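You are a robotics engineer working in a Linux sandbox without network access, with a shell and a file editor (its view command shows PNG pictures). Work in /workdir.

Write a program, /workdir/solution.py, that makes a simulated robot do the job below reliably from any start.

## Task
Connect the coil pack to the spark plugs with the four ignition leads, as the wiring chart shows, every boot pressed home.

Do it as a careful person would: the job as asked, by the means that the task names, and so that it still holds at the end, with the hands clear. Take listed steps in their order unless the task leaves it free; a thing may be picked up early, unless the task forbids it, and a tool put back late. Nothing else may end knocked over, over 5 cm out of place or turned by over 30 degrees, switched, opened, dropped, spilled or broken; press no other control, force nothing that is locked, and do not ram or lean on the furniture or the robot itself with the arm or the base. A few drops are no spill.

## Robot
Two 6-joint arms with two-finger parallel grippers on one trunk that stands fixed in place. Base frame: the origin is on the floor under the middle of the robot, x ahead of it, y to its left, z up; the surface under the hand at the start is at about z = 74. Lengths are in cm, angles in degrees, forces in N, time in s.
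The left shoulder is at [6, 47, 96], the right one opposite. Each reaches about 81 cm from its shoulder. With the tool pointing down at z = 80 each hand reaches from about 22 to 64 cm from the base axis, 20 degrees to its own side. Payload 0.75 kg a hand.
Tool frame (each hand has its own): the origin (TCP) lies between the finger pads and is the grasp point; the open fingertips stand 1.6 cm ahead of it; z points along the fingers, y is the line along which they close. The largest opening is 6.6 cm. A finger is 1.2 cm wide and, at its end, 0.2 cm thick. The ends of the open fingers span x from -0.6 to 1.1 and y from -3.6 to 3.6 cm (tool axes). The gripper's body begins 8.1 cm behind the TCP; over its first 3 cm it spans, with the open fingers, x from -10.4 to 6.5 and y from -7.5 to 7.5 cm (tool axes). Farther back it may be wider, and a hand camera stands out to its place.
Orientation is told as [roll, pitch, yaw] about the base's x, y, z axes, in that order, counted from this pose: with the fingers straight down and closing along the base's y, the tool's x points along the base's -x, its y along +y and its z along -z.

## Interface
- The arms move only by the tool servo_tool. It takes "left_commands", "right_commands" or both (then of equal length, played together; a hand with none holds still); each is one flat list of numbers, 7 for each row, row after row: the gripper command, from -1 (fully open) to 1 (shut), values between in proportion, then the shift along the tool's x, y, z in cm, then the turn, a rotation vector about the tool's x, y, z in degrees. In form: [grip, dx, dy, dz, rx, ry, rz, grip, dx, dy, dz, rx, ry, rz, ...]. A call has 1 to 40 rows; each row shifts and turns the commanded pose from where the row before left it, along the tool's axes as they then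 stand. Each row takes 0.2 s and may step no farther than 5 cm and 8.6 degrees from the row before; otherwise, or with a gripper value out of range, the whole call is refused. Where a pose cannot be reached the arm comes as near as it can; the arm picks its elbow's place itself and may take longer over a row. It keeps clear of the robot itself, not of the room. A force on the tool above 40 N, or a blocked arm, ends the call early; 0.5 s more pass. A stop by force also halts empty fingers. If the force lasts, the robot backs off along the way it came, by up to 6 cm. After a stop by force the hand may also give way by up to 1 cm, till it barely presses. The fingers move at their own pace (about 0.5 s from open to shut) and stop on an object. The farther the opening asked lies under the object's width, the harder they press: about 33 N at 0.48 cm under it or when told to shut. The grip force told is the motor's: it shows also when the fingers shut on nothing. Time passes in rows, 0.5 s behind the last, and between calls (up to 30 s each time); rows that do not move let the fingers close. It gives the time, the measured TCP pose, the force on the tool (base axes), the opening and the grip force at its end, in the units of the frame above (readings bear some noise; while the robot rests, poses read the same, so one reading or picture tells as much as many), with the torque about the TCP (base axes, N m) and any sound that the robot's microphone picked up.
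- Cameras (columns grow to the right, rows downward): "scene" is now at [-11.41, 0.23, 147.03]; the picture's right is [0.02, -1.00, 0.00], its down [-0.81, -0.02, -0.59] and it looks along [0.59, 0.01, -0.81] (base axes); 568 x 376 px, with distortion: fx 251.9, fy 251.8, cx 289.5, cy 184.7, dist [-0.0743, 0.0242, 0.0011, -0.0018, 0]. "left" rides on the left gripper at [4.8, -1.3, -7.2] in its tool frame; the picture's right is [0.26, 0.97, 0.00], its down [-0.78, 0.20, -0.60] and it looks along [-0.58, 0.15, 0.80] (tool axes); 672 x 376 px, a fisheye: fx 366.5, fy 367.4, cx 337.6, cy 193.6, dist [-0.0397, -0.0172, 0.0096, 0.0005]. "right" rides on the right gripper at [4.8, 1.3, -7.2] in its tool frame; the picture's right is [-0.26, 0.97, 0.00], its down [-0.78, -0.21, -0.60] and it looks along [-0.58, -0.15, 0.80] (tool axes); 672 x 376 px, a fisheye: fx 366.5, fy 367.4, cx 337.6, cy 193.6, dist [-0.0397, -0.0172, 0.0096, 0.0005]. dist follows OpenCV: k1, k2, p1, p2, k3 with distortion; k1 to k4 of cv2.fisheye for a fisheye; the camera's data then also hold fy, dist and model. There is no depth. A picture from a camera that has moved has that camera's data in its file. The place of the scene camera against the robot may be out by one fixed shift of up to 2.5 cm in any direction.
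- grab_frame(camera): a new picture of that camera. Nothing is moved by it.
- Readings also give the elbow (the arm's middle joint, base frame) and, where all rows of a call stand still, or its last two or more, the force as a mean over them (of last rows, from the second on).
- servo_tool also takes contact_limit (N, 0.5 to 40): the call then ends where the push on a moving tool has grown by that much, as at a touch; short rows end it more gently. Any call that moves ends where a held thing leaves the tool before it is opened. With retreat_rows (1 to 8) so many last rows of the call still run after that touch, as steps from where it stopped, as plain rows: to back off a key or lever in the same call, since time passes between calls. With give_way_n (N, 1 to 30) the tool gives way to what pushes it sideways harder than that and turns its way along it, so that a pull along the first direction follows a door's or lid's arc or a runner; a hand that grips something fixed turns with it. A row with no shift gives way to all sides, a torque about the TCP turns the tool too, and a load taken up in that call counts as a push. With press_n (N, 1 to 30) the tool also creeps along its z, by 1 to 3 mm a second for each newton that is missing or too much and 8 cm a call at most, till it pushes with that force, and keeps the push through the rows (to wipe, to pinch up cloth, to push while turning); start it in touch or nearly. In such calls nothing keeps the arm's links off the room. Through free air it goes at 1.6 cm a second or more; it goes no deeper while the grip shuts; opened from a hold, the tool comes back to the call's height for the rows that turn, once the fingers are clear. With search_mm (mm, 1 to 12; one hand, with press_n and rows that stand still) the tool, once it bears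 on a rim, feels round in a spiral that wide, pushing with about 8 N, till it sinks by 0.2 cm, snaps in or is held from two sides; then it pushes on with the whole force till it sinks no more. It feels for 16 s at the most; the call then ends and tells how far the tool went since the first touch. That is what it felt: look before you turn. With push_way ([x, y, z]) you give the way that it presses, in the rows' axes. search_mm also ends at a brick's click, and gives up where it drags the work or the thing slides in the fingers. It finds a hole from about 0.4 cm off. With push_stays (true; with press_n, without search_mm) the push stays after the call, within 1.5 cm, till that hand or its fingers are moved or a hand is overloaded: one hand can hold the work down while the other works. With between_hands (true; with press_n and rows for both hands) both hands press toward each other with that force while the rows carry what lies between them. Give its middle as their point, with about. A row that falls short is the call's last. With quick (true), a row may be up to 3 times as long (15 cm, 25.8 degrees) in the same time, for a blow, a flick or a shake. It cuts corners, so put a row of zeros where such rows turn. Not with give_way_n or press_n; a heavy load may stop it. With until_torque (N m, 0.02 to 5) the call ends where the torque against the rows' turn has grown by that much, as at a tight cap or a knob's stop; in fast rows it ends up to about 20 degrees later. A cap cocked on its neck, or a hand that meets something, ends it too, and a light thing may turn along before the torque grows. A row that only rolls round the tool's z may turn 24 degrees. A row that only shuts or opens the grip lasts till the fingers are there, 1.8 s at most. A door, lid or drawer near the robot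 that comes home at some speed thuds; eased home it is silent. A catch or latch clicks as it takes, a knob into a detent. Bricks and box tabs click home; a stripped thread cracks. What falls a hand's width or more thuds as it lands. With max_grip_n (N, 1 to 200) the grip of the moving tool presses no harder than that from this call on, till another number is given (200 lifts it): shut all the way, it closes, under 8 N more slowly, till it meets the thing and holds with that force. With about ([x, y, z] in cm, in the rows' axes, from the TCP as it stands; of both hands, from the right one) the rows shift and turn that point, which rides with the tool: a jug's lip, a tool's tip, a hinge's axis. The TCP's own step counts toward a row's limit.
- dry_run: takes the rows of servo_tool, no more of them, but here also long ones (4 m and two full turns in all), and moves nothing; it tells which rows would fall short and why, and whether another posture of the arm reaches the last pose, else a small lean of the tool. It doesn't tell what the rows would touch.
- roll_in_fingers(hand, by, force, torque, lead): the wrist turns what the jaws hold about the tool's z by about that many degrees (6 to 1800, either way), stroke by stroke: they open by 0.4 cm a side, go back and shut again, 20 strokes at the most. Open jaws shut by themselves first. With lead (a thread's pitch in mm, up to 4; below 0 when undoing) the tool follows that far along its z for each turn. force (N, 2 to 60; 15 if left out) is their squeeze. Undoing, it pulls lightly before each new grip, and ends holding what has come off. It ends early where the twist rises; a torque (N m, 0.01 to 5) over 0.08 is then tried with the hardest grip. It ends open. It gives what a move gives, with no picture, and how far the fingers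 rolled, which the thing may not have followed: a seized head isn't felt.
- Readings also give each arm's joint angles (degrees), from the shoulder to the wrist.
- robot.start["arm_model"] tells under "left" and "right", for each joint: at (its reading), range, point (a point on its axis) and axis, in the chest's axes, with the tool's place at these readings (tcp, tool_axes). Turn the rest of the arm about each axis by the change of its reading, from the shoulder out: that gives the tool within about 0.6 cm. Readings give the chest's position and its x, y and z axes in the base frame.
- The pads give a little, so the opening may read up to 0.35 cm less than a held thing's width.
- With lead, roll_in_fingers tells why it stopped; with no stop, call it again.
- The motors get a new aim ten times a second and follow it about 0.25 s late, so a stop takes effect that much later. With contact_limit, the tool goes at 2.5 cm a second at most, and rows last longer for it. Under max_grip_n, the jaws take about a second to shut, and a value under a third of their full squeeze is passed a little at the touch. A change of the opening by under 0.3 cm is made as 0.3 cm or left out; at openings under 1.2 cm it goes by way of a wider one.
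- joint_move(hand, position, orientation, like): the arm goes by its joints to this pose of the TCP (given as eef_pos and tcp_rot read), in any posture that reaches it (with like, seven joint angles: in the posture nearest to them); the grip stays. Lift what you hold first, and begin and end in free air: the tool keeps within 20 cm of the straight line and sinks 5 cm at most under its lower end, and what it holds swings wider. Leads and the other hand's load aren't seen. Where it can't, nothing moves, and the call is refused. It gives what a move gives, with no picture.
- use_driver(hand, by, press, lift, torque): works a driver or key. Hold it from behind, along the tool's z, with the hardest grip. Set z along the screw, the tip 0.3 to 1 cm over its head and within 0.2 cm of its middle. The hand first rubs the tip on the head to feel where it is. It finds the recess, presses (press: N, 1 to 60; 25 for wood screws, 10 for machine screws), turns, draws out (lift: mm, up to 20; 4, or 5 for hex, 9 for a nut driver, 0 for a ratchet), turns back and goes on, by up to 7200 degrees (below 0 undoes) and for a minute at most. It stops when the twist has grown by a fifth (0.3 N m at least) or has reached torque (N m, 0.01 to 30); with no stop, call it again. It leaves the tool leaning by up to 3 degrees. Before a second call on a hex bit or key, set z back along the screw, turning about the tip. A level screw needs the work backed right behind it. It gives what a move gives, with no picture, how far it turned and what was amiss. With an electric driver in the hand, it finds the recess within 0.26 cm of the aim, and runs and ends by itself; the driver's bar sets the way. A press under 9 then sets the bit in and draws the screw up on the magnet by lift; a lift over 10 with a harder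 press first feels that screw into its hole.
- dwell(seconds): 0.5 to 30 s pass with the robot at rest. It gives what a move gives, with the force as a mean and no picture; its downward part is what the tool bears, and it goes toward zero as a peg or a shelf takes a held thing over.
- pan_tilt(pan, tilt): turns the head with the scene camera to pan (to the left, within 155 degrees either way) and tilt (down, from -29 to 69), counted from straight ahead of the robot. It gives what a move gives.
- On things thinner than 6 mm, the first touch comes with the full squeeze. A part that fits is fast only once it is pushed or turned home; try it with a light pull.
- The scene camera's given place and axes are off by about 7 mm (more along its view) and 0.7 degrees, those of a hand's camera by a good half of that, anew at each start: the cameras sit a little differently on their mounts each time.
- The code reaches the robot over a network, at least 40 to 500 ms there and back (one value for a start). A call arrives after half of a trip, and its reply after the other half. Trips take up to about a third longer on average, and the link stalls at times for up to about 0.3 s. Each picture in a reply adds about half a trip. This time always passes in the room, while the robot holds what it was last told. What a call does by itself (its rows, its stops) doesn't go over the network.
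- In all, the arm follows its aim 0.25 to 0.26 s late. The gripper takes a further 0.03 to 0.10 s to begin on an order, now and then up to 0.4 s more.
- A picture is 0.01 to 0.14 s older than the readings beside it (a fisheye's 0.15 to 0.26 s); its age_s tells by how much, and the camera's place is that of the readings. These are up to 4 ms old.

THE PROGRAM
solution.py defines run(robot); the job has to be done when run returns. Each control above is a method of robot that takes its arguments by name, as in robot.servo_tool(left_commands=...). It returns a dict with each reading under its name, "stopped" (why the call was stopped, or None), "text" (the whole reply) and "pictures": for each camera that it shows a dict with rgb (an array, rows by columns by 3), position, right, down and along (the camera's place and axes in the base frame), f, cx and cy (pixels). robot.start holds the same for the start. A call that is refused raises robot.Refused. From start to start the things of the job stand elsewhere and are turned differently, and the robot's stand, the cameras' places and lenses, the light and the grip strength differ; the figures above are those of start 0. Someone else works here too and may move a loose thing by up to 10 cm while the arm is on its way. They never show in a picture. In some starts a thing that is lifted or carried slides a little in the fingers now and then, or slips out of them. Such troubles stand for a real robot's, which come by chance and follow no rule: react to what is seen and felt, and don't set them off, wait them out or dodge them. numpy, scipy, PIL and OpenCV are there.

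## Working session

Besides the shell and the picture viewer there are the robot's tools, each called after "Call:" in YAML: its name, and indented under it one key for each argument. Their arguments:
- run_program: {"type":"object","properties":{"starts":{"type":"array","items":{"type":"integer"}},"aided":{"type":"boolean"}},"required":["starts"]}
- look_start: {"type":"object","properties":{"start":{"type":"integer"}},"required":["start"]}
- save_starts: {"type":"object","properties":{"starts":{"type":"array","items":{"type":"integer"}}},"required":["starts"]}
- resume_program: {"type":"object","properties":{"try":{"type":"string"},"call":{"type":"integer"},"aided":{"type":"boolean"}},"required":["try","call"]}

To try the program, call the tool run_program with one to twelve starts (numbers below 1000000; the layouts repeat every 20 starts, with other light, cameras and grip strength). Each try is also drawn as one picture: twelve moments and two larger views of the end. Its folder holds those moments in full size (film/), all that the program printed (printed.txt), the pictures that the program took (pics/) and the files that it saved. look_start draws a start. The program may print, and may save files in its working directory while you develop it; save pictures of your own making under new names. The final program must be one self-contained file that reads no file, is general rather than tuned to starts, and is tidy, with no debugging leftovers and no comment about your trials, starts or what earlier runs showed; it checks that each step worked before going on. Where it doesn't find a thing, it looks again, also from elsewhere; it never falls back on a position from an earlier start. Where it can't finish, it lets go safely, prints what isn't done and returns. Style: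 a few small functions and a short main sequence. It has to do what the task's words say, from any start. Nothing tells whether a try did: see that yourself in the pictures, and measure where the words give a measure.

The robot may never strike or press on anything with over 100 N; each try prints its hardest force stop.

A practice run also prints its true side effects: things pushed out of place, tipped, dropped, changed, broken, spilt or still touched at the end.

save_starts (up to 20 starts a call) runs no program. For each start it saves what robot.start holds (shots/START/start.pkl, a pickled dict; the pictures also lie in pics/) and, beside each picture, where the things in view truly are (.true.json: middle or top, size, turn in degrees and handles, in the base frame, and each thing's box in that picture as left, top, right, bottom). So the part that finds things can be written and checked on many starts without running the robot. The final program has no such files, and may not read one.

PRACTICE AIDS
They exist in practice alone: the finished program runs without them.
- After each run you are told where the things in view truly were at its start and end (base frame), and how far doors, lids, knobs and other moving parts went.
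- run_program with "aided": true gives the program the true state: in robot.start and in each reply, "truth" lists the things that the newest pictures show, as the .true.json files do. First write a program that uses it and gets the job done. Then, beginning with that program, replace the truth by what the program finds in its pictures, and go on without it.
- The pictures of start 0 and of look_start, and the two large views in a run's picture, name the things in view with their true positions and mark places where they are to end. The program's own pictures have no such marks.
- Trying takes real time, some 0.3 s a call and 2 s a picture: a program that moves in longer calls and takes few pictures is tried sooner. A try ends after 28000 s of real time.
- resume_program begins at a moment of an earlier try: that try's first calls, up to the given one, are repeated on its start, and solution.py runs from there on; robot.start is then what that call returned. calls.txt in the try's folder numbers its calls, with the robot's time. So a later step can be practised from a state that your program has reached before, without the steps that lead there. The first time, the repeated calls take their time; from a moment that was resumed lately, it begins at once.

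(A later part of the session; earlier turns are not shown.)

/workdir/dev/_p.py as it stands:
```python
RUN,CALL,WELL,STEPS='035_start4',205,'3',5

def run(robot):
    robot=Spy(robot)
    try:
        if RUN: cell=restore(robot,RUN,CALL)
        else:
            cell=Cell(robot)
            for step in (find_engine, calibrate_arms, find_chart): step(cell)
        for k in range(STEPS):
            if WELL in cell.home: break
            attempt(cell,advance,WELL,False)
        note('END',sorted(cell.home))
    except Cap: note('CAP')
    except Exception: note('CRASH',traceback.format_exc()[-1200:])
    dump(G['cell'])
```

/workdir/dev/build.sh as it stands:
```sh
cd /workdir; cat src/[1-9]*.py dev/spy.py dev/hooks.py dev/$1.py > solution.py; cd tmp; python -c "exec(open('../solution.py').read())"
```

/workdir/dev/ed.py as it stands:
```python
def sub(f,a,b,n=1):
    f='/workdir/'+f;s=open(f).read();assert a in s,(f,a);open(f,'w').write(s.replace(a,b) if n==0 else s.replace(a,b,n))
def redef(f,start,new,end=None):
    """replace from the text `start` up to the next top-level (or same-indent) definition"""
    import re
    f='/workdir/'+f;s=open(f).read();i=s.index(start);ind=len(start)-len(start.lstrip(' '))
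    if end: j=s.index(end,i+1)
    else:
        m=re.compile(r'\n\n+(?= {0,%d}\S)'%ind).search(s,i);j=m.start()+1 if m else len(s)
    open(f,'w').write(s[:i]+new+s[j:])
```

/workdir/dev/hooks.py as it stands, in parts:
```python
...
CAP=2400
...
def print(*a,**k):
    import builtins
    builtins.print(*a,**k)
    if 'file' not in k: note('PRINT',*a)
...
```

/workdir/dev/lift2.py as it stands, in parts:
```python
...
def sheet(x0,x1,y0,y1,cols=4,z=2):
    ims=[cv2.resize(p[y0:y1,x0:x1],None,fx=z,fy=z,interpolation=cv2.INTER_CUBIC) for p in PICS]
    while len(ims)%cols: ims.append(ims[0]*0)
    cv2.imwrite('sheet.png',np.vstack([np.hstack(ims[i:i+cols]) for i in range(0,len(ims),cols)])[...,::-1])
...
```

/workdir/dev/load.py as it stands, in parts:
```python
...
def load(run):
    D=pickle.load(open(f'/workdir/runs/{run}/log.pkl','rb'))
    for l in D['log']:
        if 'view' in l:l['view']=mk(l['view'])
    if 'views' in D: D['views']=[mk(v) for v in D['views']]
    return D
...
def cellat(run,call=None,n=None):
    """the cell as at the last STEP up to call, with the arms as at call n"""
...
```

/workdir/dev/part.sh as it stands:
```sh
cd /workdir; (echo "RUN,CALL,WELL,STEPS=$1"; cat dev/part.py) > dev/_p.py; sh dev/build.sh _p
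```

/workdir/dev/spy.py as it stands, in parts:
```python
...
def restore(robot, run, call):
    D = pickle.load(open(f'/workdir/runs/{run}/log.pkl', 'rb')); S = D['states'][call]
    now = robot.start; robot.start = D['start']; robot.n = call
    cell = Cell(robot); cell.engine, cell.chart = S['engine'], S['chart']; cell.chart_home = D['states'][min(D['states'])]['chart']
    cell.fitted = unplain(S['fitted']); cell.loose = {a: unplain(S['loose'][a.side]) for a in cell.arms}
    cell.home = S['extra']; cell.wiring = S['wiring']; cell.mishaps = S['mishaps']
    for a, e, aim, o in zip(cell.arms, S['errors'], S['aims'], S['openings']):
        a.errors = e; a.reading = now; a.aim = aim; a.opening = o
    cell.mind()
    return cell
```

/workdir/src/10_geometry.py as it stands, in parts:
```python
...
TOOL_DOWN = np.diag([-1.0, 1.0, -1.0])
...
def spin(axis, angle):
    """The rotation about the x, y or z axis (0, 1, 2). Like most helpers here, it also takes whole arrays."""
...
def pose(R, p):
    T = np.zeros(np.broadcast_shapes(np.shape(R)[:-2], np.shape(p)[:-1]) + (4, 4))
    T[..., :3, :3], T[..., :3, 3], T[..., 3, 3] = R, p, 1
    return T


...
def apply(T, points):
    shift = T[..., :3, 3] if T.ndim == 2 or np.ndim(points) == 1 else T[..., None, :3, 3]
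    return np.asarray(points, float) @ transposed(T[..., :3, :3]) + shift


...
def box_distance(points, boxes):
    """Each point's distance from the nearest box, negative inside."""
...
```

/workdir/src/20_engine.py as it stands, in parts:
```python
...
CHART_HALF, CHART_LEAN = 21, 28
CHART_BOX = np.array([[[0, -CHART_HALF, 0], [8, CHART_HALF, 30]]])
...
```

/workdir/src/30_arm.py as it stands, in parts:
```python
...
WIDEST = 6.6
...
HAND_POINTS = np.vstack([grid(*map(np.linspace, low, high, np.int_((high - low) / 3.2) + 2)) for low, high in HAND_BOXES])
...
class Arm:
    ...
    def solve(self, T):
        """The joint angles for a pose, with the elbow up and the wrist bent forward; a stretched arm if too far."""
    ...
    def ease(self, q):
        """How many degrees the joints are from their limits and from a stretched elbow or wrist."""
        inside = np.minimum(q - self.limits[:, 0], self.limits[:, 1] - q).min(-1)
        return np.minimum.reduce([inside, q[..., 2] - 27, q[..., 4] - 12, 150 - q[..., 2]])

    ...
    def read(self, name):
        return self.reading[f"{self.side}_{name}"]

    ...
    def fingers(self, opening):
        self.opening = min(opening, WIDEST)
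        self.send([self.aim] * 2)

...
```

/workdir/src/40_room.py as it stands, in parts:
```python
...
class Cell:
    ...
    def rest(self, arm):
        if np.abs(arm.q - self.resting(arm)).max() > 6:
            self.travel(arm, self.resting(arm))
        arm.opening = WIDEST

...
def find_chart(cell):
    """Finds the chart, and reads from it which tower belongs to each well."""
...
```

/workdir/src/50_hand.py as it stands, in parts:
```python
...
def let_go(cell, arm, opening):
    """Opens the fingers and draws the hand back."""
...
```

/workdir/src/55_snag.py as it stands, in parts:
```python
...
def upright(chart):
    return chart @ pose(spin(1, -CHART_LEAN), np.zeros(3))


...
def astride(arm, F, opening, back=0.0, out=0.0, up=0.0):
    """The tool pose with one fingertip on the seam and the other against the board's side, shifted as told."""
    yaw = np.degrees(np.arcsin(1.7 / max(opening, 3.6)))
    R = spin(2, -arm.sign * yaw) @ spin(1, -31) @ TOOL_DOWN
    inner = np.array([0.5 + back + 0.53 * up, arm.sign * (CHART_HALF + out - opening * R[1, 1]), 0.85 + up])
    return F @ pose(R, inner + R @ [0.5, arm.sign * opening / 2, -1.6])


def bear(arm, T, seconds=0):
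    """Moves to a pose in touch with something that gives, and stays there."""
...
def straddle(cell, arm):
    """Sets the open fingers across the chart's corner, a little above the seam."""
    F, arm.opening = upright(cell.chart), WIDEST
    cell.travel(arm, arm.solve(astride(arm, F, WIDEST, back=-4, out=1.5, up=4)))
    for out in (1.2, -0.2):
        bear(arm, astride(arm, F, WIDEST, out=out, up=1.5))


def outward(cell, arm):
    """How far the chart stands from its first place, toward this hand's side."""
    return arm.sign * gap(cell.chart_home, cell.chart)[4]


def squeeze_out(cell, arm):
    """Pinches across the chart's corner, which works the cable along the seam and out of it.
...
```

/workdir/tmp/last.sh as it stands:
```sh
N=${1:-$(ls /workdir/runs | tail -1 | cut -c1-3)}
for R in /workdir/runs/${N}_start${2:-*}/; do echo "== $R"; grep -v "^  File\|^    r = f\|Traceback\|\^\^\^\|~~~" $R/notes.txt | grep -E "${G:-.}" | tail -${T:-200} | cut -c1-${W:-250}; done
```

View /workdir/tmp/a.png

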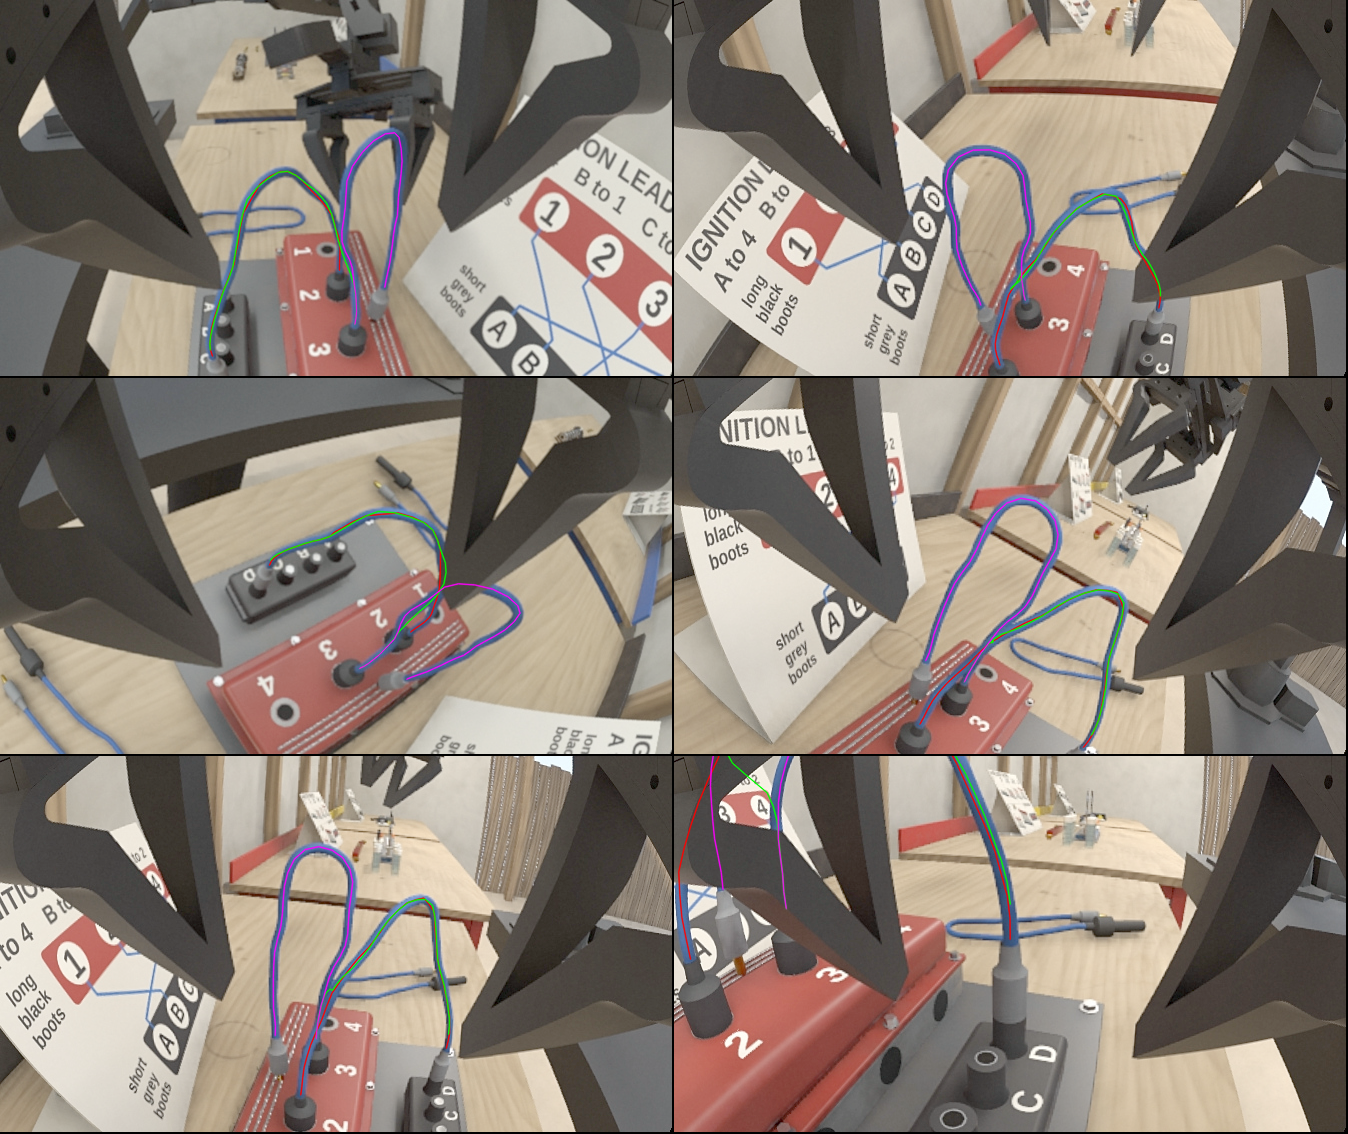

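```bash
cd /workdir && python - <<'E'
exec(open('/workdir/dev/load.py').read())
def ast(arm,F,opening,th,back=0,out=0,up=0):
    yaw = np.degrees(np.arcsin(1.7 / max(opening, 3.6)))
    R = spin(2, -arm.sign * yaw) @ spin(1, -th) @ TOOL_DOWN
    inner = np.array([0.5 + back + 0.53 * up, arm.sign * (CHART_HALF + out - opening * R[1, 1]), 1.6*np.sin(np.radians(th)) + up])
    return F @ pose(R, inner + R @ [0.5, arm.sign * opening / 2, -1.6])
for run,call,k in (('035_start4',205,1),('035_start13',58,0)):
    cell,D=cellat(run,call);arm=cell.arms[k];F=upright(cell.chart)
    for th in (12,15,18,22,31):
        o=[]
        for op,kw in ((6.6,dict(back=-4,out=1.5,up=4)),(6.6,dict(up=1.5)),(6.6,{}),(3,{}),(0.6,{})):
            T=ast(arm,F,op,th,**kw);q=arm.solve(T)
            P=apply(inv(cell.chart),apply(T,HAND_POINTS))
            o.append('e%.0f/%.0f c%.1f'%(arm.ease(q),arm.ease(arm.solve(ast(arm,F,op,th,out=8))),box_distance(P,CHART_BOX).min()))
        print(run,th,o)
E
```

```text
035_start4 12 ['e18/14 c1.9', 'e9/14 c-1.6', 'e9/14 c-1.6', 'e11/15 c-1.5', 'e12/16 c-1.0']
035_start4 15 ['e19/16 c2.7', 'e11/16 c-0.8', 'e11/16 c-0.8', 'e12/17 c-0.8', 'e14/18 c-0.3']
035_start4 18 ['e21/17 c3.5', 'e13/17 c0.0', 'e12/17 c-0.0', 'e14/18 c-0.0', 'e16/19 c0.5']
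035_start4 22 ['e23/17 c4.6', 'e15/17 c1.1', 'e14/17 c1.1', 'e16/17 c1.0', 'e17/16 c1.5']
035_start4 31 ['e8/1 c7.0', 'e10/1 c3.4', 'e7/1 c3.4', 'e5/5 c3.2', 'e4/4 c3.9']
035_start13 12 ['e17/12 c1.9', 'e8/12 c-1.6', 'e8/12 c-1.6', 'e9/13 c-1.5', 'e11/14 c-1.0']
035_start13 15 ['e19/14 c2.7', 'e10/14 c-0.8', 'e10/14 c-0.8', 'e11/14 c-0.8', 'e13/15 c-0.3']
035_start13 18 ['e20/16 c3.5', 'e12/16 c0.0', 'e12/16 c-0.0', 'e13/16 c-0.0', 'e14/17 c0.5']
035_start13 22 ['e22/17 c4.6', 'e14/17 c1.1', 'e14/17 c1.1', 'e15/17 c1.0', 'e16/18 c1.5']
035_start13 31 ['e8/3 c7.0', 'e9/3 c3.4', 'e7/3 c3.4', 'e8/9 c3.2', 'e7/9 c3.9']
```

```bash
cd /workdir && python - <<'E'
exec(open('/workdir/dev/load.py').read())
def ast(arm,F,opening,th,back=0,out=0,up=0):
    yaw = np.degrees(np.arcsin(1.7 / max(opening, 3.6)))
    R = spin(2, -arm.sign * yaw) @ spin(1, -th) @ TOOL_DOWN
    inner = np.array([0.5 + back + 0.53 * up, arm.sign * (CHART_HALF + out - opening * R[1, 1]), 1.6*np.sin(np.radians(th)) + up])
    return F @ pose(R@spin(2,180), inner + R @ [1.1, arm.sign * opening / 2, -1.6])
for run,call,k in (('035_start4',205,1),('035_start13',58,0)):
    cell,D=cellat(run,call);arm=cell.arms[k];F=upright(cell.chart);print(arm.limits[3:].tolist())
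    for th in (8,12,18):
        T=ast(arm,F,6.6,th);print(th,arm.solve(T).round(),arm.solve(ast(arm,F,2,th)).round(),box_distance(apply(inv(cell.chart),apply(T,HAND_POINTS)),CHART_BOX).min())
E
```

```text
[[-168.0, 168.0], [-98.0, 119.0], [-168.0, 168.0]]
8 [  16.   56.   58.   -2.   58. -170.] [ 13.  53.  64.   1.  55. 172.] -0.7293595
12 [  16.   53.   65.   -3.   50. -169.] [ 13.  51.  70.   2.  48. 172.] 0.018375034
18 [  17.   50.   73.   -5.   40. -167.] [ 12.  47.  77.   4.  37. 170.] 1.1225994
[[-168.0, 168.0], [-98.0, 119.0], [-168.0, 168.0]]
8 [  20.   57.   57.   -1.   59. -176.] [ 17.  55.  61.   2.  56. 167.] -0.7293595
12 [  20.   54.   63.   -1.   51. -175.] [ 17.  52.  67.   3.  49. 165.] 0.018375034
18 [  20.   50.   72.   -2.   40. -174.] [ 16.  49.  75.   6.  39. 162.] 1.1225994
```

```bash
cd /workdir && python - <<'E'
exec(open('dev/ed.py').read())
sub('src/55_snag.py','spin(1, -31)','spin(1, -21)')
sub('src/55_snag.py','0.85 + up])','0.5 + up])')
E
sh dev/part.sh "'035_start4',205,'3',2"
cat > tmp/sh.py <<'E'
import cv2,numpy as np,sys,glob
im=cv2.imread(glob.glob('/workdir/runs/'+sys.argv[1]+'*/sheet.png')[0])
t=[im[r*230:(r+1)*230,c*370:(c+1)*370] for r in range(im.shape[0]//230) for c in range(4)]
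ims=[]
for i in eval(sys.argv[2]):
    if i<len(t): a=t[i].copy();cv2.putText(a,str(i),(5,20),0,.7,(0,0,255),2);ims.append(a)
ims+=[ims[0]*0]*(-len(ims)%4)
cv2.imwrite('/workdir/tmp/a.png',np.vstack([np.hstack(ims[i:i+4]) for i in range(0,len(ims),4)]))
E
```

```text
(no output)
```

Call:
resume_program:
  try: "035_start4"
  call: 205
  aided: true

```text
start 4: the program ran to its end; ended at 1207 s after 402 calls; force stops 0; side effects: none; picture: runs/051_start4/film.png
truly, at the start (base frame, cm): blue ignition lead middle [57.9, 30.0, 74.6]; long black boot middle [44.9, 33.8, 75.3], turned -96.0 degrees; short grey boot middle [46.3, 28.8, 74.8], turned -96.0 degrees; blue ignition lead middle [59.2, 18.0, 74.6]; long black boot middle [45.9, 20.8, 75.3], turned -92.0 degrees; short grey boot middle [47.6, 16.0, 74.8], turned -92.0 degrees; blue ignition lead middle [57.4, -31.1, 74.8]; long black boot middle [44.3, -27.9, 75.3], turned -94.0 degrees; short grey boot middle [45.8, -32.8, 74.8], turned -93.0 degrees; blue ignition lead middle [45.3, -45.7, 74.6]; long black boot middle [32.3, -42.1, 75.3], turned -95.0 degrees; short grey boot middle [33.7, -47.0, 74.8], turned -95.0 degrees
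truly, at the end (base frame, cm): blue ignition lead middle [46.9, -6.6, 92.4]; long black boot middle [53.0, -1.5, 80.2], turned -120.0 degrees; short grey boot middle [40.5, -10.4, 80.8], turned -118.0 degrees; blue ignition lead middle [59.2, 18.0, 74.6]; long black boot middle [45.9, 20.8, 75.3], turned -92.0 degrees; short grey boot middle [47.6, 16.0, 74.8], turned -92.0 degrees; blue ignition lead middle [56.6, -43.4, 75.6]; long black boot middle [43.9, -43.8, 75.2], turned -90.0 degrees; short grey boot middle [44.9, -45.9, 74.9], turned -88.0 degrees; blue ignition lead middle [44.8, -49.5, 74.6]; long black boot middle [33.3, -42.3, 75.3], turned -114.0 degrees; short grey boot middle [33.6, -46.6, 74.9], turned -115.0 degrees
```

```bash
cd /workdir && W=140 G='bear|CAUGHT|STEP|PRINT|wiring|END|CRASH' sh tmp/last.sh 051 | sed 's/^#[0-9]* //; s/c[0-9]*  bear//'; python tmp/sh.py 051 "[2,5,7,9,10,11,12,13,14,15,17,20,23,25,28,30,31,32,34,38]"
```

```text
== /workdir/runs/051_start4/
t0 c1 STEP 3 False ['2', 'D']
t536 c20  CAUGHT
t550  [-0.3  -0.03 -0.51] [3.0, -0.2, -4.5] 6.61 [([74.8, -15.3, 87.6], -97.0, 2)]
t555  [-0.14  0.02 -0.39] [12.9, 3.5, -3.4] 6.61 [([74.9, -15.0, 87.6], -97.0, 2)]
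t560  [ 0.04 -0.08  0.02] [-5.7, -3.1, 4.4] 6.61 [([74.7, -15.1, 87.4], -97.0, 1)]
t566  [-0.24  0.63  0.02] [-4.7, 1.3, -0.5] 6.61 [([73.7, -16.8, 87.5], -95.0, 1)]
t571  [-0.28  0.84 -0.06] [-6.1, 2.3, 5.5] 6.61 [([72.7, -18.9, 87.5], -94.0, 1)]
t577  [-0.07  0.42  0.02] [2.5, 3.6, -2.1] 6.61 [([72.0, -21.6, 87.5], -91.0, 2)]
t592  [-0.06  0.12 -0.05] [-4.0, 0.8, 2.7] 5.78 [([71.6, -21.7, 87.5], -90.0, 1)]
t602  [-0.07  0.02  0.06] [0.8, 1.0, -0.6] 5.55 [([70.7, -21.4, 87.6], -89.0, 1)]
t612  [-0.08  0.09 -0.07] [4.9, 2.1, 3.6] 5.4 [([70.9, -21.6, 87.5], -89.0, 1)]
t621  [-0.06  0.11 -0.05] [-1.2, 1.3, 3.2] 5.28 [([70.9, -21.5, 87.5], -89.0, 1)]
t631  [-0.05  0.09 -0.03] [-4.1, 1.8, 2.7] 5.17 [([70.9, -21.5, 87.5], -89.0, 1)]
t638  [-0.03  0.08 -0.04] [6.1, 0.6, 0.9] 5.05 [([70.9, -21.5, 87.5], -88.0, 1)]
t647  [-0.03  0.12 -0.03] [-0.5, 1.6, 1.7] 4.98 [([70.9, -21.5, 87.5], -88.0, 1)]
t654  [-0.04  0.07 -0.03] [-2.8, 0.5, 2.4] 4.9 [([70.8, -21.5, 87.5], -88.0, 1)]
t664  [ 0.01  0.13 -0.05] [-1.5, 2.4, 2.4] 4.79 [([70.8, -21.5, 87.5], -88.0, 1)]
t674  [-0.07  0.09 -0.02] [4.6, 3.2, -2.1] 4.67 [([70.8, -21.5, 87.5], -88.0, 1)]
t681  [ 0.01  0.12 -0.01] [0.3, 1.0, 3.0] 4.64 [([70.8, -21.5, 87.5], -88.0, 1)]
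t689  [-0.02  0.06 -0.03] [1.0, -0.3, 1.0] 4.6 [([70.8, -21.6, 87.5], -88.0, 1)]
t695  [-0.01  0.14 -0.02] [-1.8, 1.7, 2.5] 4.56 [([70.8, -21.5, 87.5], -88.0, 1)]
t702  [-0.    0.1  -0.02] [-4.3, 0.6, 2.8] 4.48 [([70.8, -21.5, 87.5], -88.0, 1)]
t712  [-0.01  0.04 -0.05] [8.3, 2.1, -0.6] 4.37 [([70.8, -21.5, 87.5], -88.0, 1)]
t719  [-0.04  0.1  -0.04] [-1.6, 2.0, 0.8] 4.26 [([70.8, -21.5, 87.5], -88.0, 1)]
t726  [0.08 0.06 0.01] [4.2, 1.5, 0.7] 4.18 [([70.8, -21.5, 87.5], -88.0, 1)]
t733  [ 0.05  0.02 -0.01] [1.8, 0.9, -0.3] 4.07 [([70.8, -21.6, 87.5], -88.0, 1)]
t740  [ 0.06  0.03 -0.01] [1.0, 1.3, 2.0] 3.95 [([70.8, -21.6, 87.5], -88.0, 1)]
t747  [0.05 0.06 0.02] [-0.1, 1.9, 1.4] 3.76 [([70.8, -21.6, 87.5], -88.0, 1)]
t754  [ 0.02  0.08 -0.01] [-1.5, 1.0, 1.8] 3.61 [([70.7, -21.6, 87.5], -88.0, 1)]
t760  [0.01 0.06 0.  ] [-5.4, 0.1, 2.6] 3.5 [([70.6, -21.5, 87.5], -88.0, 1)]
t767  [0.01 0.02 0.02] [7.2, 1.0, 0.6] 3.38 [([70.6, -21.5, 87.5], -88.0, 1)]
t777  [-0.07  0.05 -0.06] [7.8, 2.7, -0.6] 3.27 [([70.5, -21.6, 87.4], -89.0, 1)]
t784  [-0.03  0.09 -0.06] [-0.8, -0.8, 3.9] 3.23 [([70.5, -21.6, 87.4], -89.0, 1)]
t794  [-0.01  0.1  -0.05] [-1.9, -0.4, 2.1] 3.23 [([70.5, -21.6, 87.4], -89.0, 1)]
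t806  [-0.13  0.11 -0.01] [9.1, 0.3, -1.9] 3.15 [([70.2, -21.6, 87.4], -90.0, 0)]
t819  [0.07 0.06 0.01] [5.4, 1.6, 1.4] 2.81 [([70.6, -20.9, 87.4], -89.0, 0)]
t831  [-0.07  0.14  0.14] [2.6, 0.6, -1.6] 2.85 [([70.2, -21.1, 87.5], -90.0, 1)]
t843  [ 0.25 -0.03  0.06] [-2.1, 1.0, 7.3] 2.43 [([70.8, -20.8, 87.4], -88.0, 0)]
t858  [-0.01  0.11  0.12] [4.3, 3.0, 4.7] 2.39 [([70.2, -21.0, 87.4], -90.0, 0)]
t897 c25 wiring {'1': 'B', '2': 'D', '3': 'C', '4': 'A'} 16 engine [53.04 -4.75] chart [ 60.9  -20.83] 1.0
t897 c25 STEP 3 False ['2', 'D']
t990 c42  CAUGHT
t999  [-0.07 -0.04 -0.25] [9.7, 0.2, -5.1] 6.57 [([70.7, -21.1, 87.3], -89.0, 0)]
t1003  [-0.04 -0.09 -0.11] [-5.6, -2.8, 3.1] 6.57 [([70.7, -20.4, 87.3], -89.0, 0)]
t1008  [ 0.03  0.02 -0.13] [1.9, -2.4, -1.0] 6.57 [([70.9, -19.5, 87.4], -90.0, 1)]
t1013  [-0.17 -0.09 -0.19] [-1.7, -0.8, -4.1] 6.57 [([70.9, -19.5, 87.4], -90.0, 1)]
t1015  [-0.02 -0.01 -0.1 ] [0.7, -0.4, -0.4] 6.57 [([71.0, -19.5, 87.4], -90.0, 1)]
t1017  [-0.03 -0.01 -0.1 ] [5.0, 1.4, -0.8] 6.57 [([71.0, -19.5, 87.4], -90.0, 1)]
t1026  [ 0.09 -0.07 -0.03] [-3.5, 0.0, 0.3] 5.36 [([71.0, -19.5, 87.4], -90.0, 1)]
t1036  [-0.02 -0.   -0.21] [7.6, 1.8, -2.1] 4.18 [([71.0, -19.9, 87.3], -89.0, 0)]
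t1045  [ 0.07 -0.35  0.02] [-1.8, -0.3, 1.5] 3.0 [([71.0, -21.0, 87.4], -88.0, 0)]
t1054  [-0.06  0.09  0.03] [11.0, 1.7, -0.3] 2.05 [([70.8, -21.0, 87.4], -88.0, 0)]
t1064  [0.01 0.29 0.07] [-6.1, 2.9, 6.5] 0.95 [([70.6, -20.7, 87.4], -89.0, 0)]
t1074  [-0.07  0.35  0.12] [-7.1, 1.9, 6.5] 0.65 [([70.5, -20.8, 87.3], -89.0, 0)]
t1084  [-0.    0.39  0.1 ] [-8.4, 2.6, 9.5] 0.65 [([70.6, -20.8, 87.3], -89.0, 0)]
t1098  [-0.    0.39  0.11] [-1.2, 2.7, 10.2] 0.61 [([70.6, -20.8, 87.3], -89.0, 0)]
t1112  [-0.03  0.24  0.12] [-7.8, 1.7, 9.8] 0.61 [([70.3, -21.1, 87.3], -90.0, 0)]
t1125  [0.08 0.18 0.09] [-3.1, 1.7, 12.4] 0.61 [([70.8, -20.7, 87.3], -88.0, 0)]
t1139  [-0.    0.12  0.11] [-0.3, 2.2, 9.1] 0.61 [([70.4, -21.5, 87.3], -89.0, 0)]
t1153  [0.11 0.11 0.11] [-1.5, 1.0, 13.5] 0.61 [([70.8, -21.1, 87.4], -88.0, 0)]
t1167  [0.07 0.15 0.14] [-4.7, 1.8, 7.6] 0.61 [([70.4, -21.6, 87.3], -89.0, 0)]
t1207 c46 wiring {'1': 'B', '2': 'D', '3': 'C', '4': 'A'} 32 engine [53.04 -4.75] chart [ 60.88 -21.26] 1.0
t1207 c46 END ['2', 'D']
```

View /workdir/tmp/a.png

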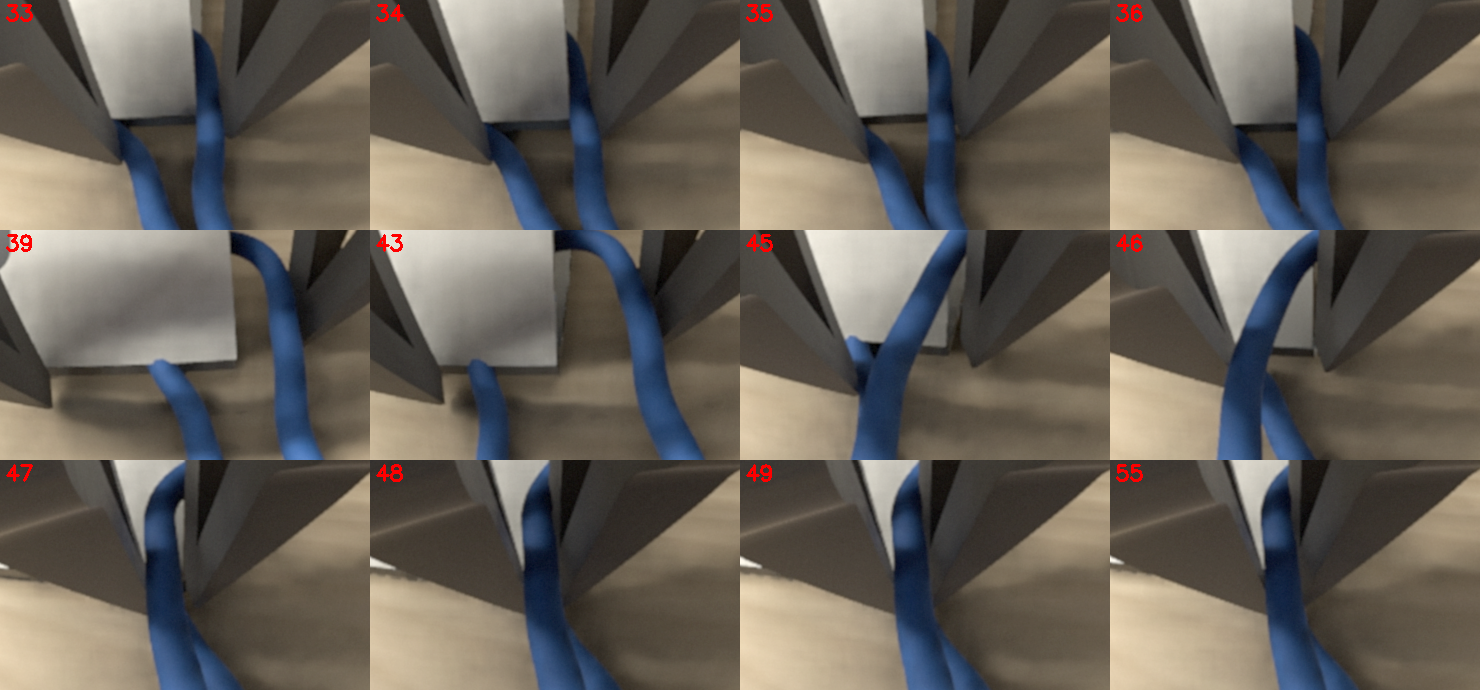

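```bash
cd /workdir; python tmp/sh.py 051 "[33,34,35,36,39,43,45,46,47,48,49,55]"
```

```text
(no output)
```

View /workdir/tmp/a.png

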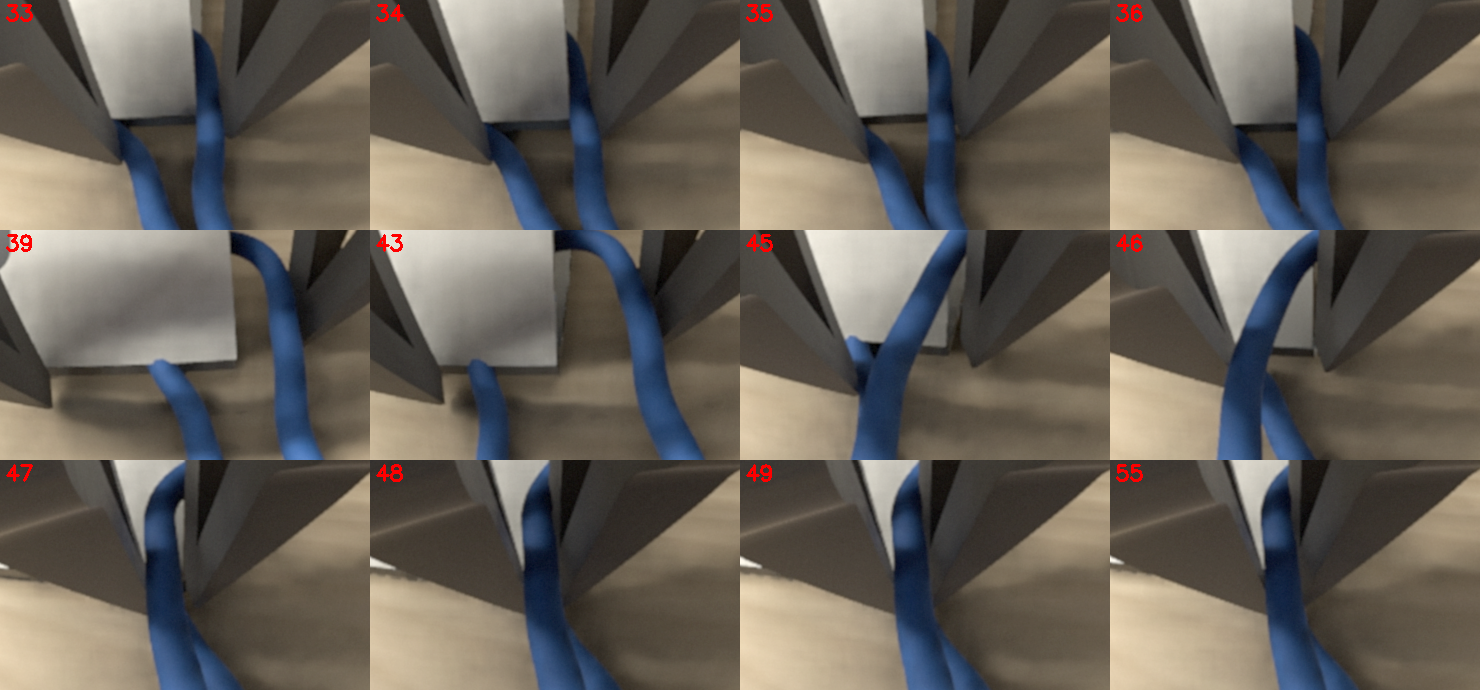

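```bash
cd /workdir && python - <<'E'
exec(open('dev/ed.py').read())
redef('src/55_snag.py','def squeeze_out','''def squeeze_out(cell, arm):
    """Pinches across the chart's corner, which makes the cable creep along the seam; rocks where it stalls.
    The chart springs inward as the cable comes out, so it is first drawn outward."""
    F, out, stalls = upright(cell.chart), max(8 - outward(cell, arm), 0), 0
    straddle(cell, arm)
    for shift in np.linspace(-0.2, out, 4):
        bear(arm, astride(arm, F, WIDEST, out=shift))
    for _ in range(70):
        before = arm.read("width")
        with suppress(Trouble):
            arm.fingers(before - 1.2 if before > 2.4 else 0)
        bear(arm, astride(arm, F, arm.read("width"), -0.5 * (stalls in (2, 4, 6)), out), 8)
        stalls = stalls + 1 if arm.read("width") > before - 0.06 else 0
        if stalls == 9:
            break
    let_go(cell, arm, arm.read("width") + 1.5)
    cell.rest(arm)
    find_chart(cell)
''')
E
sh dev/part.sh "'035_start4',205,'3',2"
```

```text
(no output)
```

Call:
resume_program:
  try: "035_start4"
  call: 205
  aided: true

```text
start 4: the program ran to its end; ended at 2040 s after 717 calls; force stops 0; side effects: none; picture: runs/052_start4/film.png
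truly, at the start (base frame, cm): blue ignition lead middle [57.9, 30.0, 74.6]; long black boot middle [44.9, 33.8, 75.3], turned -96.0 degrees; short grey boot middle [46.3, 28.8, 74.8], turned -96.0 degrees; blue ignition lead middle [59.2, 18.0, 74.6]; long black boot middle [45.9, 20.8, 75.3], turned -92.0 degrees; short grey boot middle [47.6, 16.0, 74.8], turned -92.0 degrees; blue ignition lead middle [57.4, -31.1, 74.8]; long black boot middle [44.3, -27.9, 75.3], turned -94.0 degrees; short grey boot middle [45.8, -32.8, 74.8], turned -93.0 degrees; blue ignition lead middle [45.3, -45.7, 74.6]; long black boot middle [32.3, -42.1, 75.3], turned -95.0 degrees; short grey boot middle [33.7, -47.0, 74.8], turned -95.0 degrees
truly, at the end (base frame, cm): blue ignition lead middle [46.9, -6.6, 92.4]; long black boot middle [53.0, -1.5, 80.2], turned -120.0 degrees; short grey boot middle [40.5, -10.4, 80.8], turned -118.0 degrees; blue ignition lead middle [59.2, 18.0, 74.6]; long black boot middle [45.9, 20.8, 75.3], turned -92.0 degrees; short grey boot middle [47.6, 16.0, 74.8], turned -92.0 degrees; blue ignition lead middle [55.5, -44.1, 75.3]; long black boot middle [44.4, -47.4, 76.0], turned -96.0 degrees; short grey boot middle [43.9, -48.8, 74.8], turned -68.0 degrees; blue ignition lead middle [42.5, -52.6, 74.6]; long black boot middle [33.2, -42.6, 75.3], turned -131.0 degrees; short grey boot middle [33.0, -46.3, 74.9], turned -134.0 degrees
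```

```bash
cd /workdir && cat > tmp/bears.py <<'E'
import re,sys,glob
k=0
for l in open(glob.glob('/workdir/runs/'+sys.argv[1]+'*/notes.txt')[0]):
    m=re.search(r'bear .*\] ([\d.]+) \[\(\[([-\d.]+), ([-\d.]+), [-\d.]+\], ([-\d.]+)',l)
    if m: print(f"{k}:{m[1]}({m[2]},{m[3]},{float(m[4]):.0f})",end=' ');k+=1
    elif re.search('CAUGHT|STEP|PRINT|wiring|END|CRASH|CAP',l): print('\n'+l[:150].strip())
E
python tmp/bears.py 052
```

```text
#205 t0 c0 STEP 3 False ['2', 'D']

#245 t534 c19  CAUGHT
0:6.61(74.8,-15.2,-97) 1:6.61(74.9,-15.1,-97) 2:6.61(74.8,-15.1,-97) 3:6.61(74.1,-17.5,-95) 4:6.61(73.2,-19.8,-92) 5:6.61(72.2,-22.0,-91) 6:5.66(71.8,-21.5,-89) 7:4.98(71.0,-21.5,-88) 8:4.71(70.9,-21.5,-88) 9:4.56(70.6,-21.4,-86) 10:4.52(70.5,-21.3,-87) 11:4.56(70.4,-21.2,-86) 12:4.52(70.1,-21.4,-87) 13:4.45(70.4,-21.3,-86) 14:4.45(70.4,-21.4,-86) 15:4.33(70.4,-21.3,-86) 16:4.33(70.4,-21.3,-86) 17:4.33(70.4,-21.3,-86) 18:4.29(70.2,-21.5,-87) 19:4.26(70.4,-21.3,-86) 20:4.22(70.1,-21.5,-87) 21:3.95(70.4,-21.1,-86) 22:3.95(70.3,-21.3,-87) 23:3.95(70.3,-21.4,-86) 24:4.1(70.0,-21.1,-87) 25:3.57(70.5,-20.6,-87) 26:3.69(70.5,-20.9,-86) 27:3.46(70.5,-20.7,-86) 28:3.46(70.5,-21.0,-86) 29:3.27(70.8,-20.8,-88) 30:3.38(71.0,-21.1,-88) 31:2.96(70.9,-20.7,-89) 32:3.38(71.0,-21.4,-90) 33:2.89(71.5,-20.9,-90) 34:2.39(71.6,-21.4,-91) 35:2.17(72.4,-21.5,-93) 36:2.36(72.6,-22.2,-94) 37:2.58(73.7,-22.8,-97) 38:2.13(73.8,-22.5,-98) 39:2.13(73.4,-22.7,-98) 40:1.9(73.7,-22.3,-98) 41:2.01(73.6,-22.6,-98) 42:1.67(73.8,-22.3,-98) 43:1.94(73.4,-22.7,-98) 44:1.56(74.0,-22.4,-98) 45:1.63(73.9,-22.8,-99) 46:1.48(74.0,-22.7,-99) 47:1.48(74.0,-22.8,-99) 48:1.37(74.0,-22.7,-99) 49:1.41(74.0,-22.7,-98) 50:1.48(73.9,-22.8,-99) 51:1.37(73.7,-22.5,-99) 52:1.41(73.8,-22.8,-98) 53:1.37(74.1,-22.5,-98) 54:1.44(73.2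,-22.7,-99) 55:1.37(73.8,-22.6,-97) 56:1.41(73.9,-22.5,-97) 57:1.44(73.6,-22.6,-97) 58:1.44(73.1,-22.3,-97) 59:1.48(73.3,-22.4,-96) 60:1.41(72.7,-22.2,-97) 61:1.44(72.8,-22.2,-96) 62:1.29(73.1,-22.0,-96) 63:1.41(73.1,-22.2,-95) 64:1.37(73.3,-22.1,-95) 65:1.52(72.4,-22.1,-95) 66:1.44(72.5,-21.8,-93) 67:1.6(72.5,-21.8,-93) 68:1.44(72.1,-21.4,-92) 69:1.48(70.8,-21.0,-88) 70:1.41(70.8,-20.7,-88) 71:1.44(70.7,-20.8,-88) 72:1.48(70.5,-21.0,-89) 73:1.29(70.7,-20.8,-89) 74:1.37(71.0,-21.5,-87) 75:1.25(71.1,-20.9,-87) 
#739 t1635 c34 wiring {'1': 'B', '2': 'D', '3': 'C', '4': 'A'} 16 engine [53.04 -4.75] chart [ 61.55 -21.07] 3.0

#739 t1635 c34 STEP 3 False ['2', 'D']

#780 t1741 c52  CAUGHT
76:6.57(71.5,-20.9,-87) 77:6.57(71.5,-20.8,-87) 78:6.61(71.8,-21.1,-89) 79:6.57(71.9,-21.1,-89) 80:6.57(72.0,-21.1,-89) 81:6.57(72.1,-21.1,-89) 82:5.36(72.6,-21.3,-91) 83:4.1(72.6,-21.3,-91) 84:2.89(75.2,-22.5,-99) 85:1.56(76.0,-22.7,-101) 86:0.99(78.3,-25.5,-109) 87:1.03(78.3,-25.5,-109) 88:0.99(78.3,-25.4,-109) 89:1.03(78.1,-25.8,-110) 90:0.99(78.2,-25.4,-109) 91:0.99(78.0,-25.8,-110) 92:0.99(78.3,-25.4,-108) 93:0.99(78.0,-25.7,-110) 94:0.99(78.4,-25.6,-108) 95:0.99(78.2,-25.5,-109) 
#922 t2039 c61 wiring {'1': 'B', '2': 'D', '3': 'C', '4': 'A'} 31 engine [53.04 -4.75] chart [ 68.75 -21.97] -19.0

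#922 t2039 c61 END ['2', 'D']
```

```bash
cd /workdir; python tmp/sh.py 052 "[5,8,10,16,22,25,29,34,38,44,55,75,78,84,86,95]"
```

```text
(no output)
```

View /workdir/tmp/a.png

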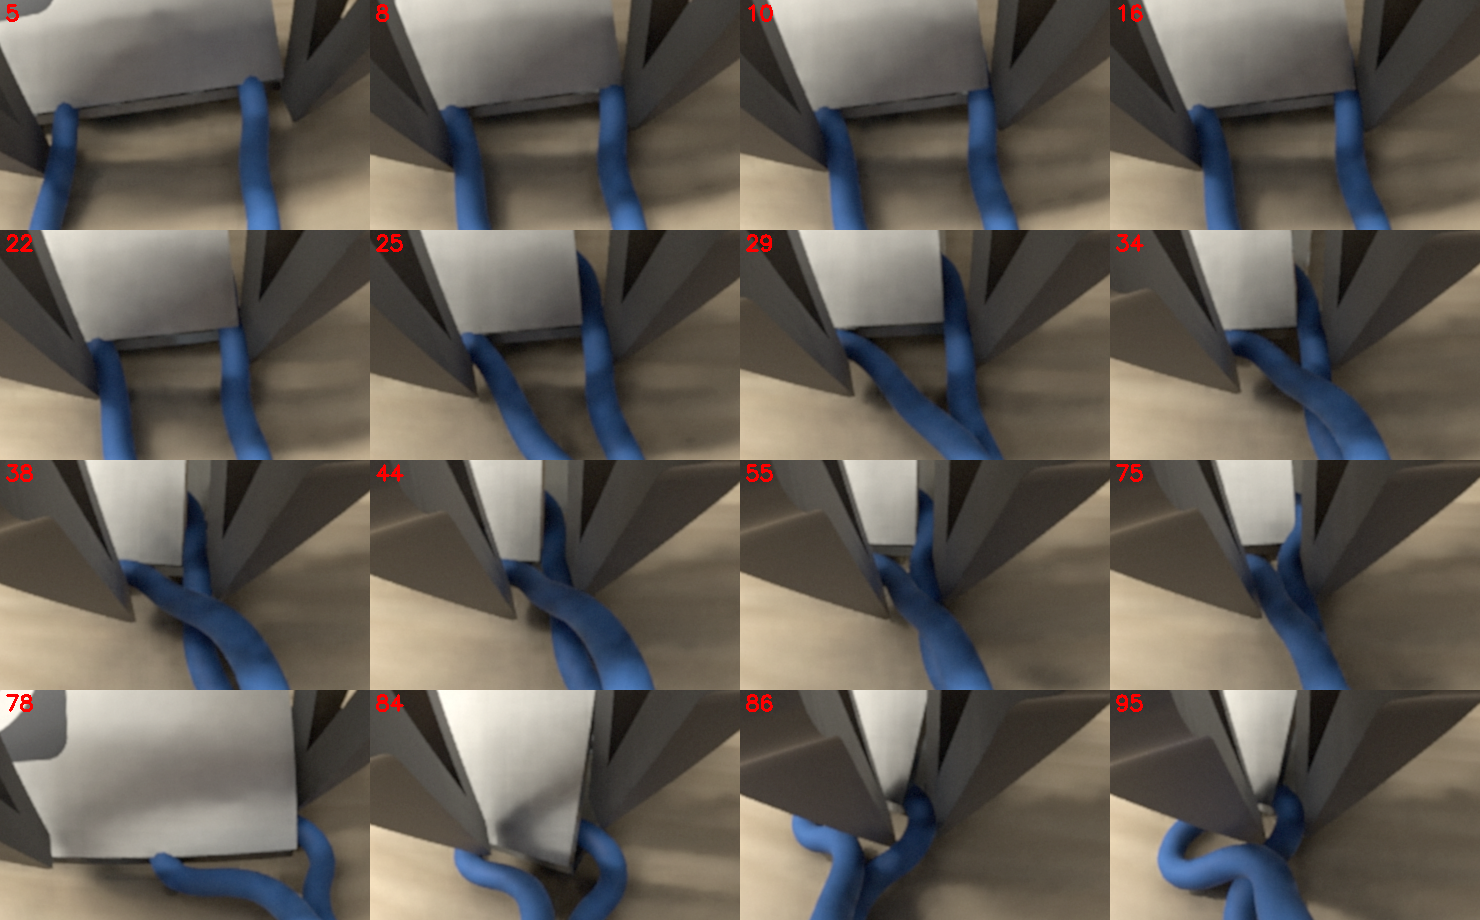

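```bash
cd /workdir && python - <<'E'
exec(open('dev/ed.py').read())
redef('src/55_snag.py','def squeeze_out','''def squeeze_out(cell, arm):
    """Pinches across the chart's corner, which makes the cable creep along the seam; rocks where it stalls.
    The chart springs inward as the cable comes out, so it is first drawn outward."""
    F, out = upright(cell.chart), max(8 - outward(cell, arm), 0)
    straddle(cell, arm)
    for shift in np.linspace(-0.2, out, 4):
        bear(arm, astride(arm, F, WIDEST, out=shift))
    narrowest, stalls = WIDEST, 0
    for _ in range(110):
        with suppress(Trouble):
            arm.fingers(narrowest - 1.2 if narrowest > 2.4 else 0)
        width = arm.read("width")
        narrowest, stalls = (width, 0) if width < narrowest - 0.08 else (narrowest, stalls + 1)
        if stalls == 18:
            break
        bear(arm, astride(arm, F, width, -0.5 * (stalls in (9, 11, 13, 15)), out), 5)
    let_go(cell, arm, arm.read("width") + 1.5)
    cell.rest(arm)
    find_chart(cell)
''')
E
sh dev/part.sh "'035_start4',205,'3',1"
```

```text
(no output)
```

Call:
resume_program:
  try: "035_start4"
  call: 205
  aided: true

```text
start 4: the program ran to its end; ended at 997 s after 296 calls; force stops 0; side effects: none; picture: runs/053_start4/film.png
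truly, at the start (base frame, cm): blue ignition lead middle [57.9, 30.0, 74.6]; long black boot middle [44.9, 33.8, 75.3], turned -96.0 degrees; short grey boot middle [46.3, 28.8, 74.8], turned -96.0 degrees; blue ignition lead middle [59.2, 18.0, 74.6]; long black boot middle [45.9, 20.8, 75.3], turned -92.0 degrees; short grey boot middle [47.6, 16.0, 74.8], turned -92.0 degrees; blue ignition lead middle [57.4, -31.1, 74.8]; long black boot middle [44.3, -27.9, 75.3], turned -94.0 degrees; short grey boot middle [45.8, -32.8, 74.8], turned -93.0 degrees; blue ignition lead middle [45.3, -45.7, 74.6]; long black boot middle [32.3, -42.1, 75.3], turned -95.0 degrees; short grey boot middle [33.7, -47.0, 74.8], turned -95.0 degrees
truly, at the end (base frame, cm): blue ignition lead middle [46.9, -6.6, 92.4]; long black boot middle [53.0, -1.5, 80.2], turned -120.0 degrees; short grey boot middle [40.5, -10.4, 80.8], turned -118.0 degrees; blue ignition lead middle [59.2, 18.0, 74.6]; long black boot middle [45.9, 20.8, 75.3], turned -92.0 degrees; short grey boot middle [47.6, 16.0, 74.8], turned -92.0 degrees; blue ignition lead middle [57.7, -42.4, 75.1]; long black boot middle [46.4, -43.8, 75.2], turned -105.0 degrees; short grey boot middle [45.7, -45.5, 74.9], turned -84.0 degrees; blue ignition lead middle [44.6, -49.0, 74.6]; long black boot middle [32.7, -42.2, 75.3], turned -113.0 degrees; short grey boot middle [33.4, -46.8, 74.9], turned -114.0 degrees
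```

```bash
cd /workdir && python tmp/bears.py 053 | sed -E 's/([0-9]*[1-46-9]:[0-9.]+)\([^)]*\)/\1/g'
```

```text
#205 t0 c1 STEP 3 False ['2', 'D']

#245 t539 c24  CAUGHT
0:6.61(74.7,-15.2,-97) 1:6.61 2:6.61 3:6.61 4:6.61 5:6.61(72.2,-22.3,-90) 6:5.51 7:4.86 8:4.71 9:4.56 10:4.48(70.6,-22.0,-86) 11:3.76 12:3.57 13:2.74 14:1.94 15:1.37(70.8,-23.9,-85) 16:1.33 17:1.33 18:1.29 19:1.29 20:1.06(70.9,-23.8,-85) 21:1.03 22:1.03 23:1.03 24:1.03 25:0.99(71.0,-24.7,-85) 26:0.99 27:0.99 28:0.99 29:0.99 30:0.99(70.7,-24.8,-86) 31:0.99 32:0.99 33:0.99 34:1.03 35:1.03(71.1,-24.8,-85) 36:1.03 37:1.03 38:1.03 
#501 t997 c31 wiring {'1': 'B', '2': 'D', '3': 'C', '4': 'A'} 16 engine [53.04 -4.75] chart [ 62.49 -25.59] 4.0

#501 t997 c31 END ['2', 'D']
```

```bash
cd /workdir && python tmp/sh.py 053 "[8,10,11,12,13,14,15,19,20,25,38]"; python - <<'E'
exec(open('/workdir/dev/load.py').read())
D=load('053_start4');a=cv2.imread('tmp/a.png');v=D['views'][-1];print(v.side,v.eye)
import glob
f=sorted(glob.glob('runs/053_start4/pics/*right.png'))[-1];im=cv2.imread(f)[::-1,::-1]
a[460:690,1110:1480]=cv2.resize(im,(370,230));cv2.imwrite('tmp/a.png',a)
E
```

```text
right [ 38.33 -20.   109.31]
```

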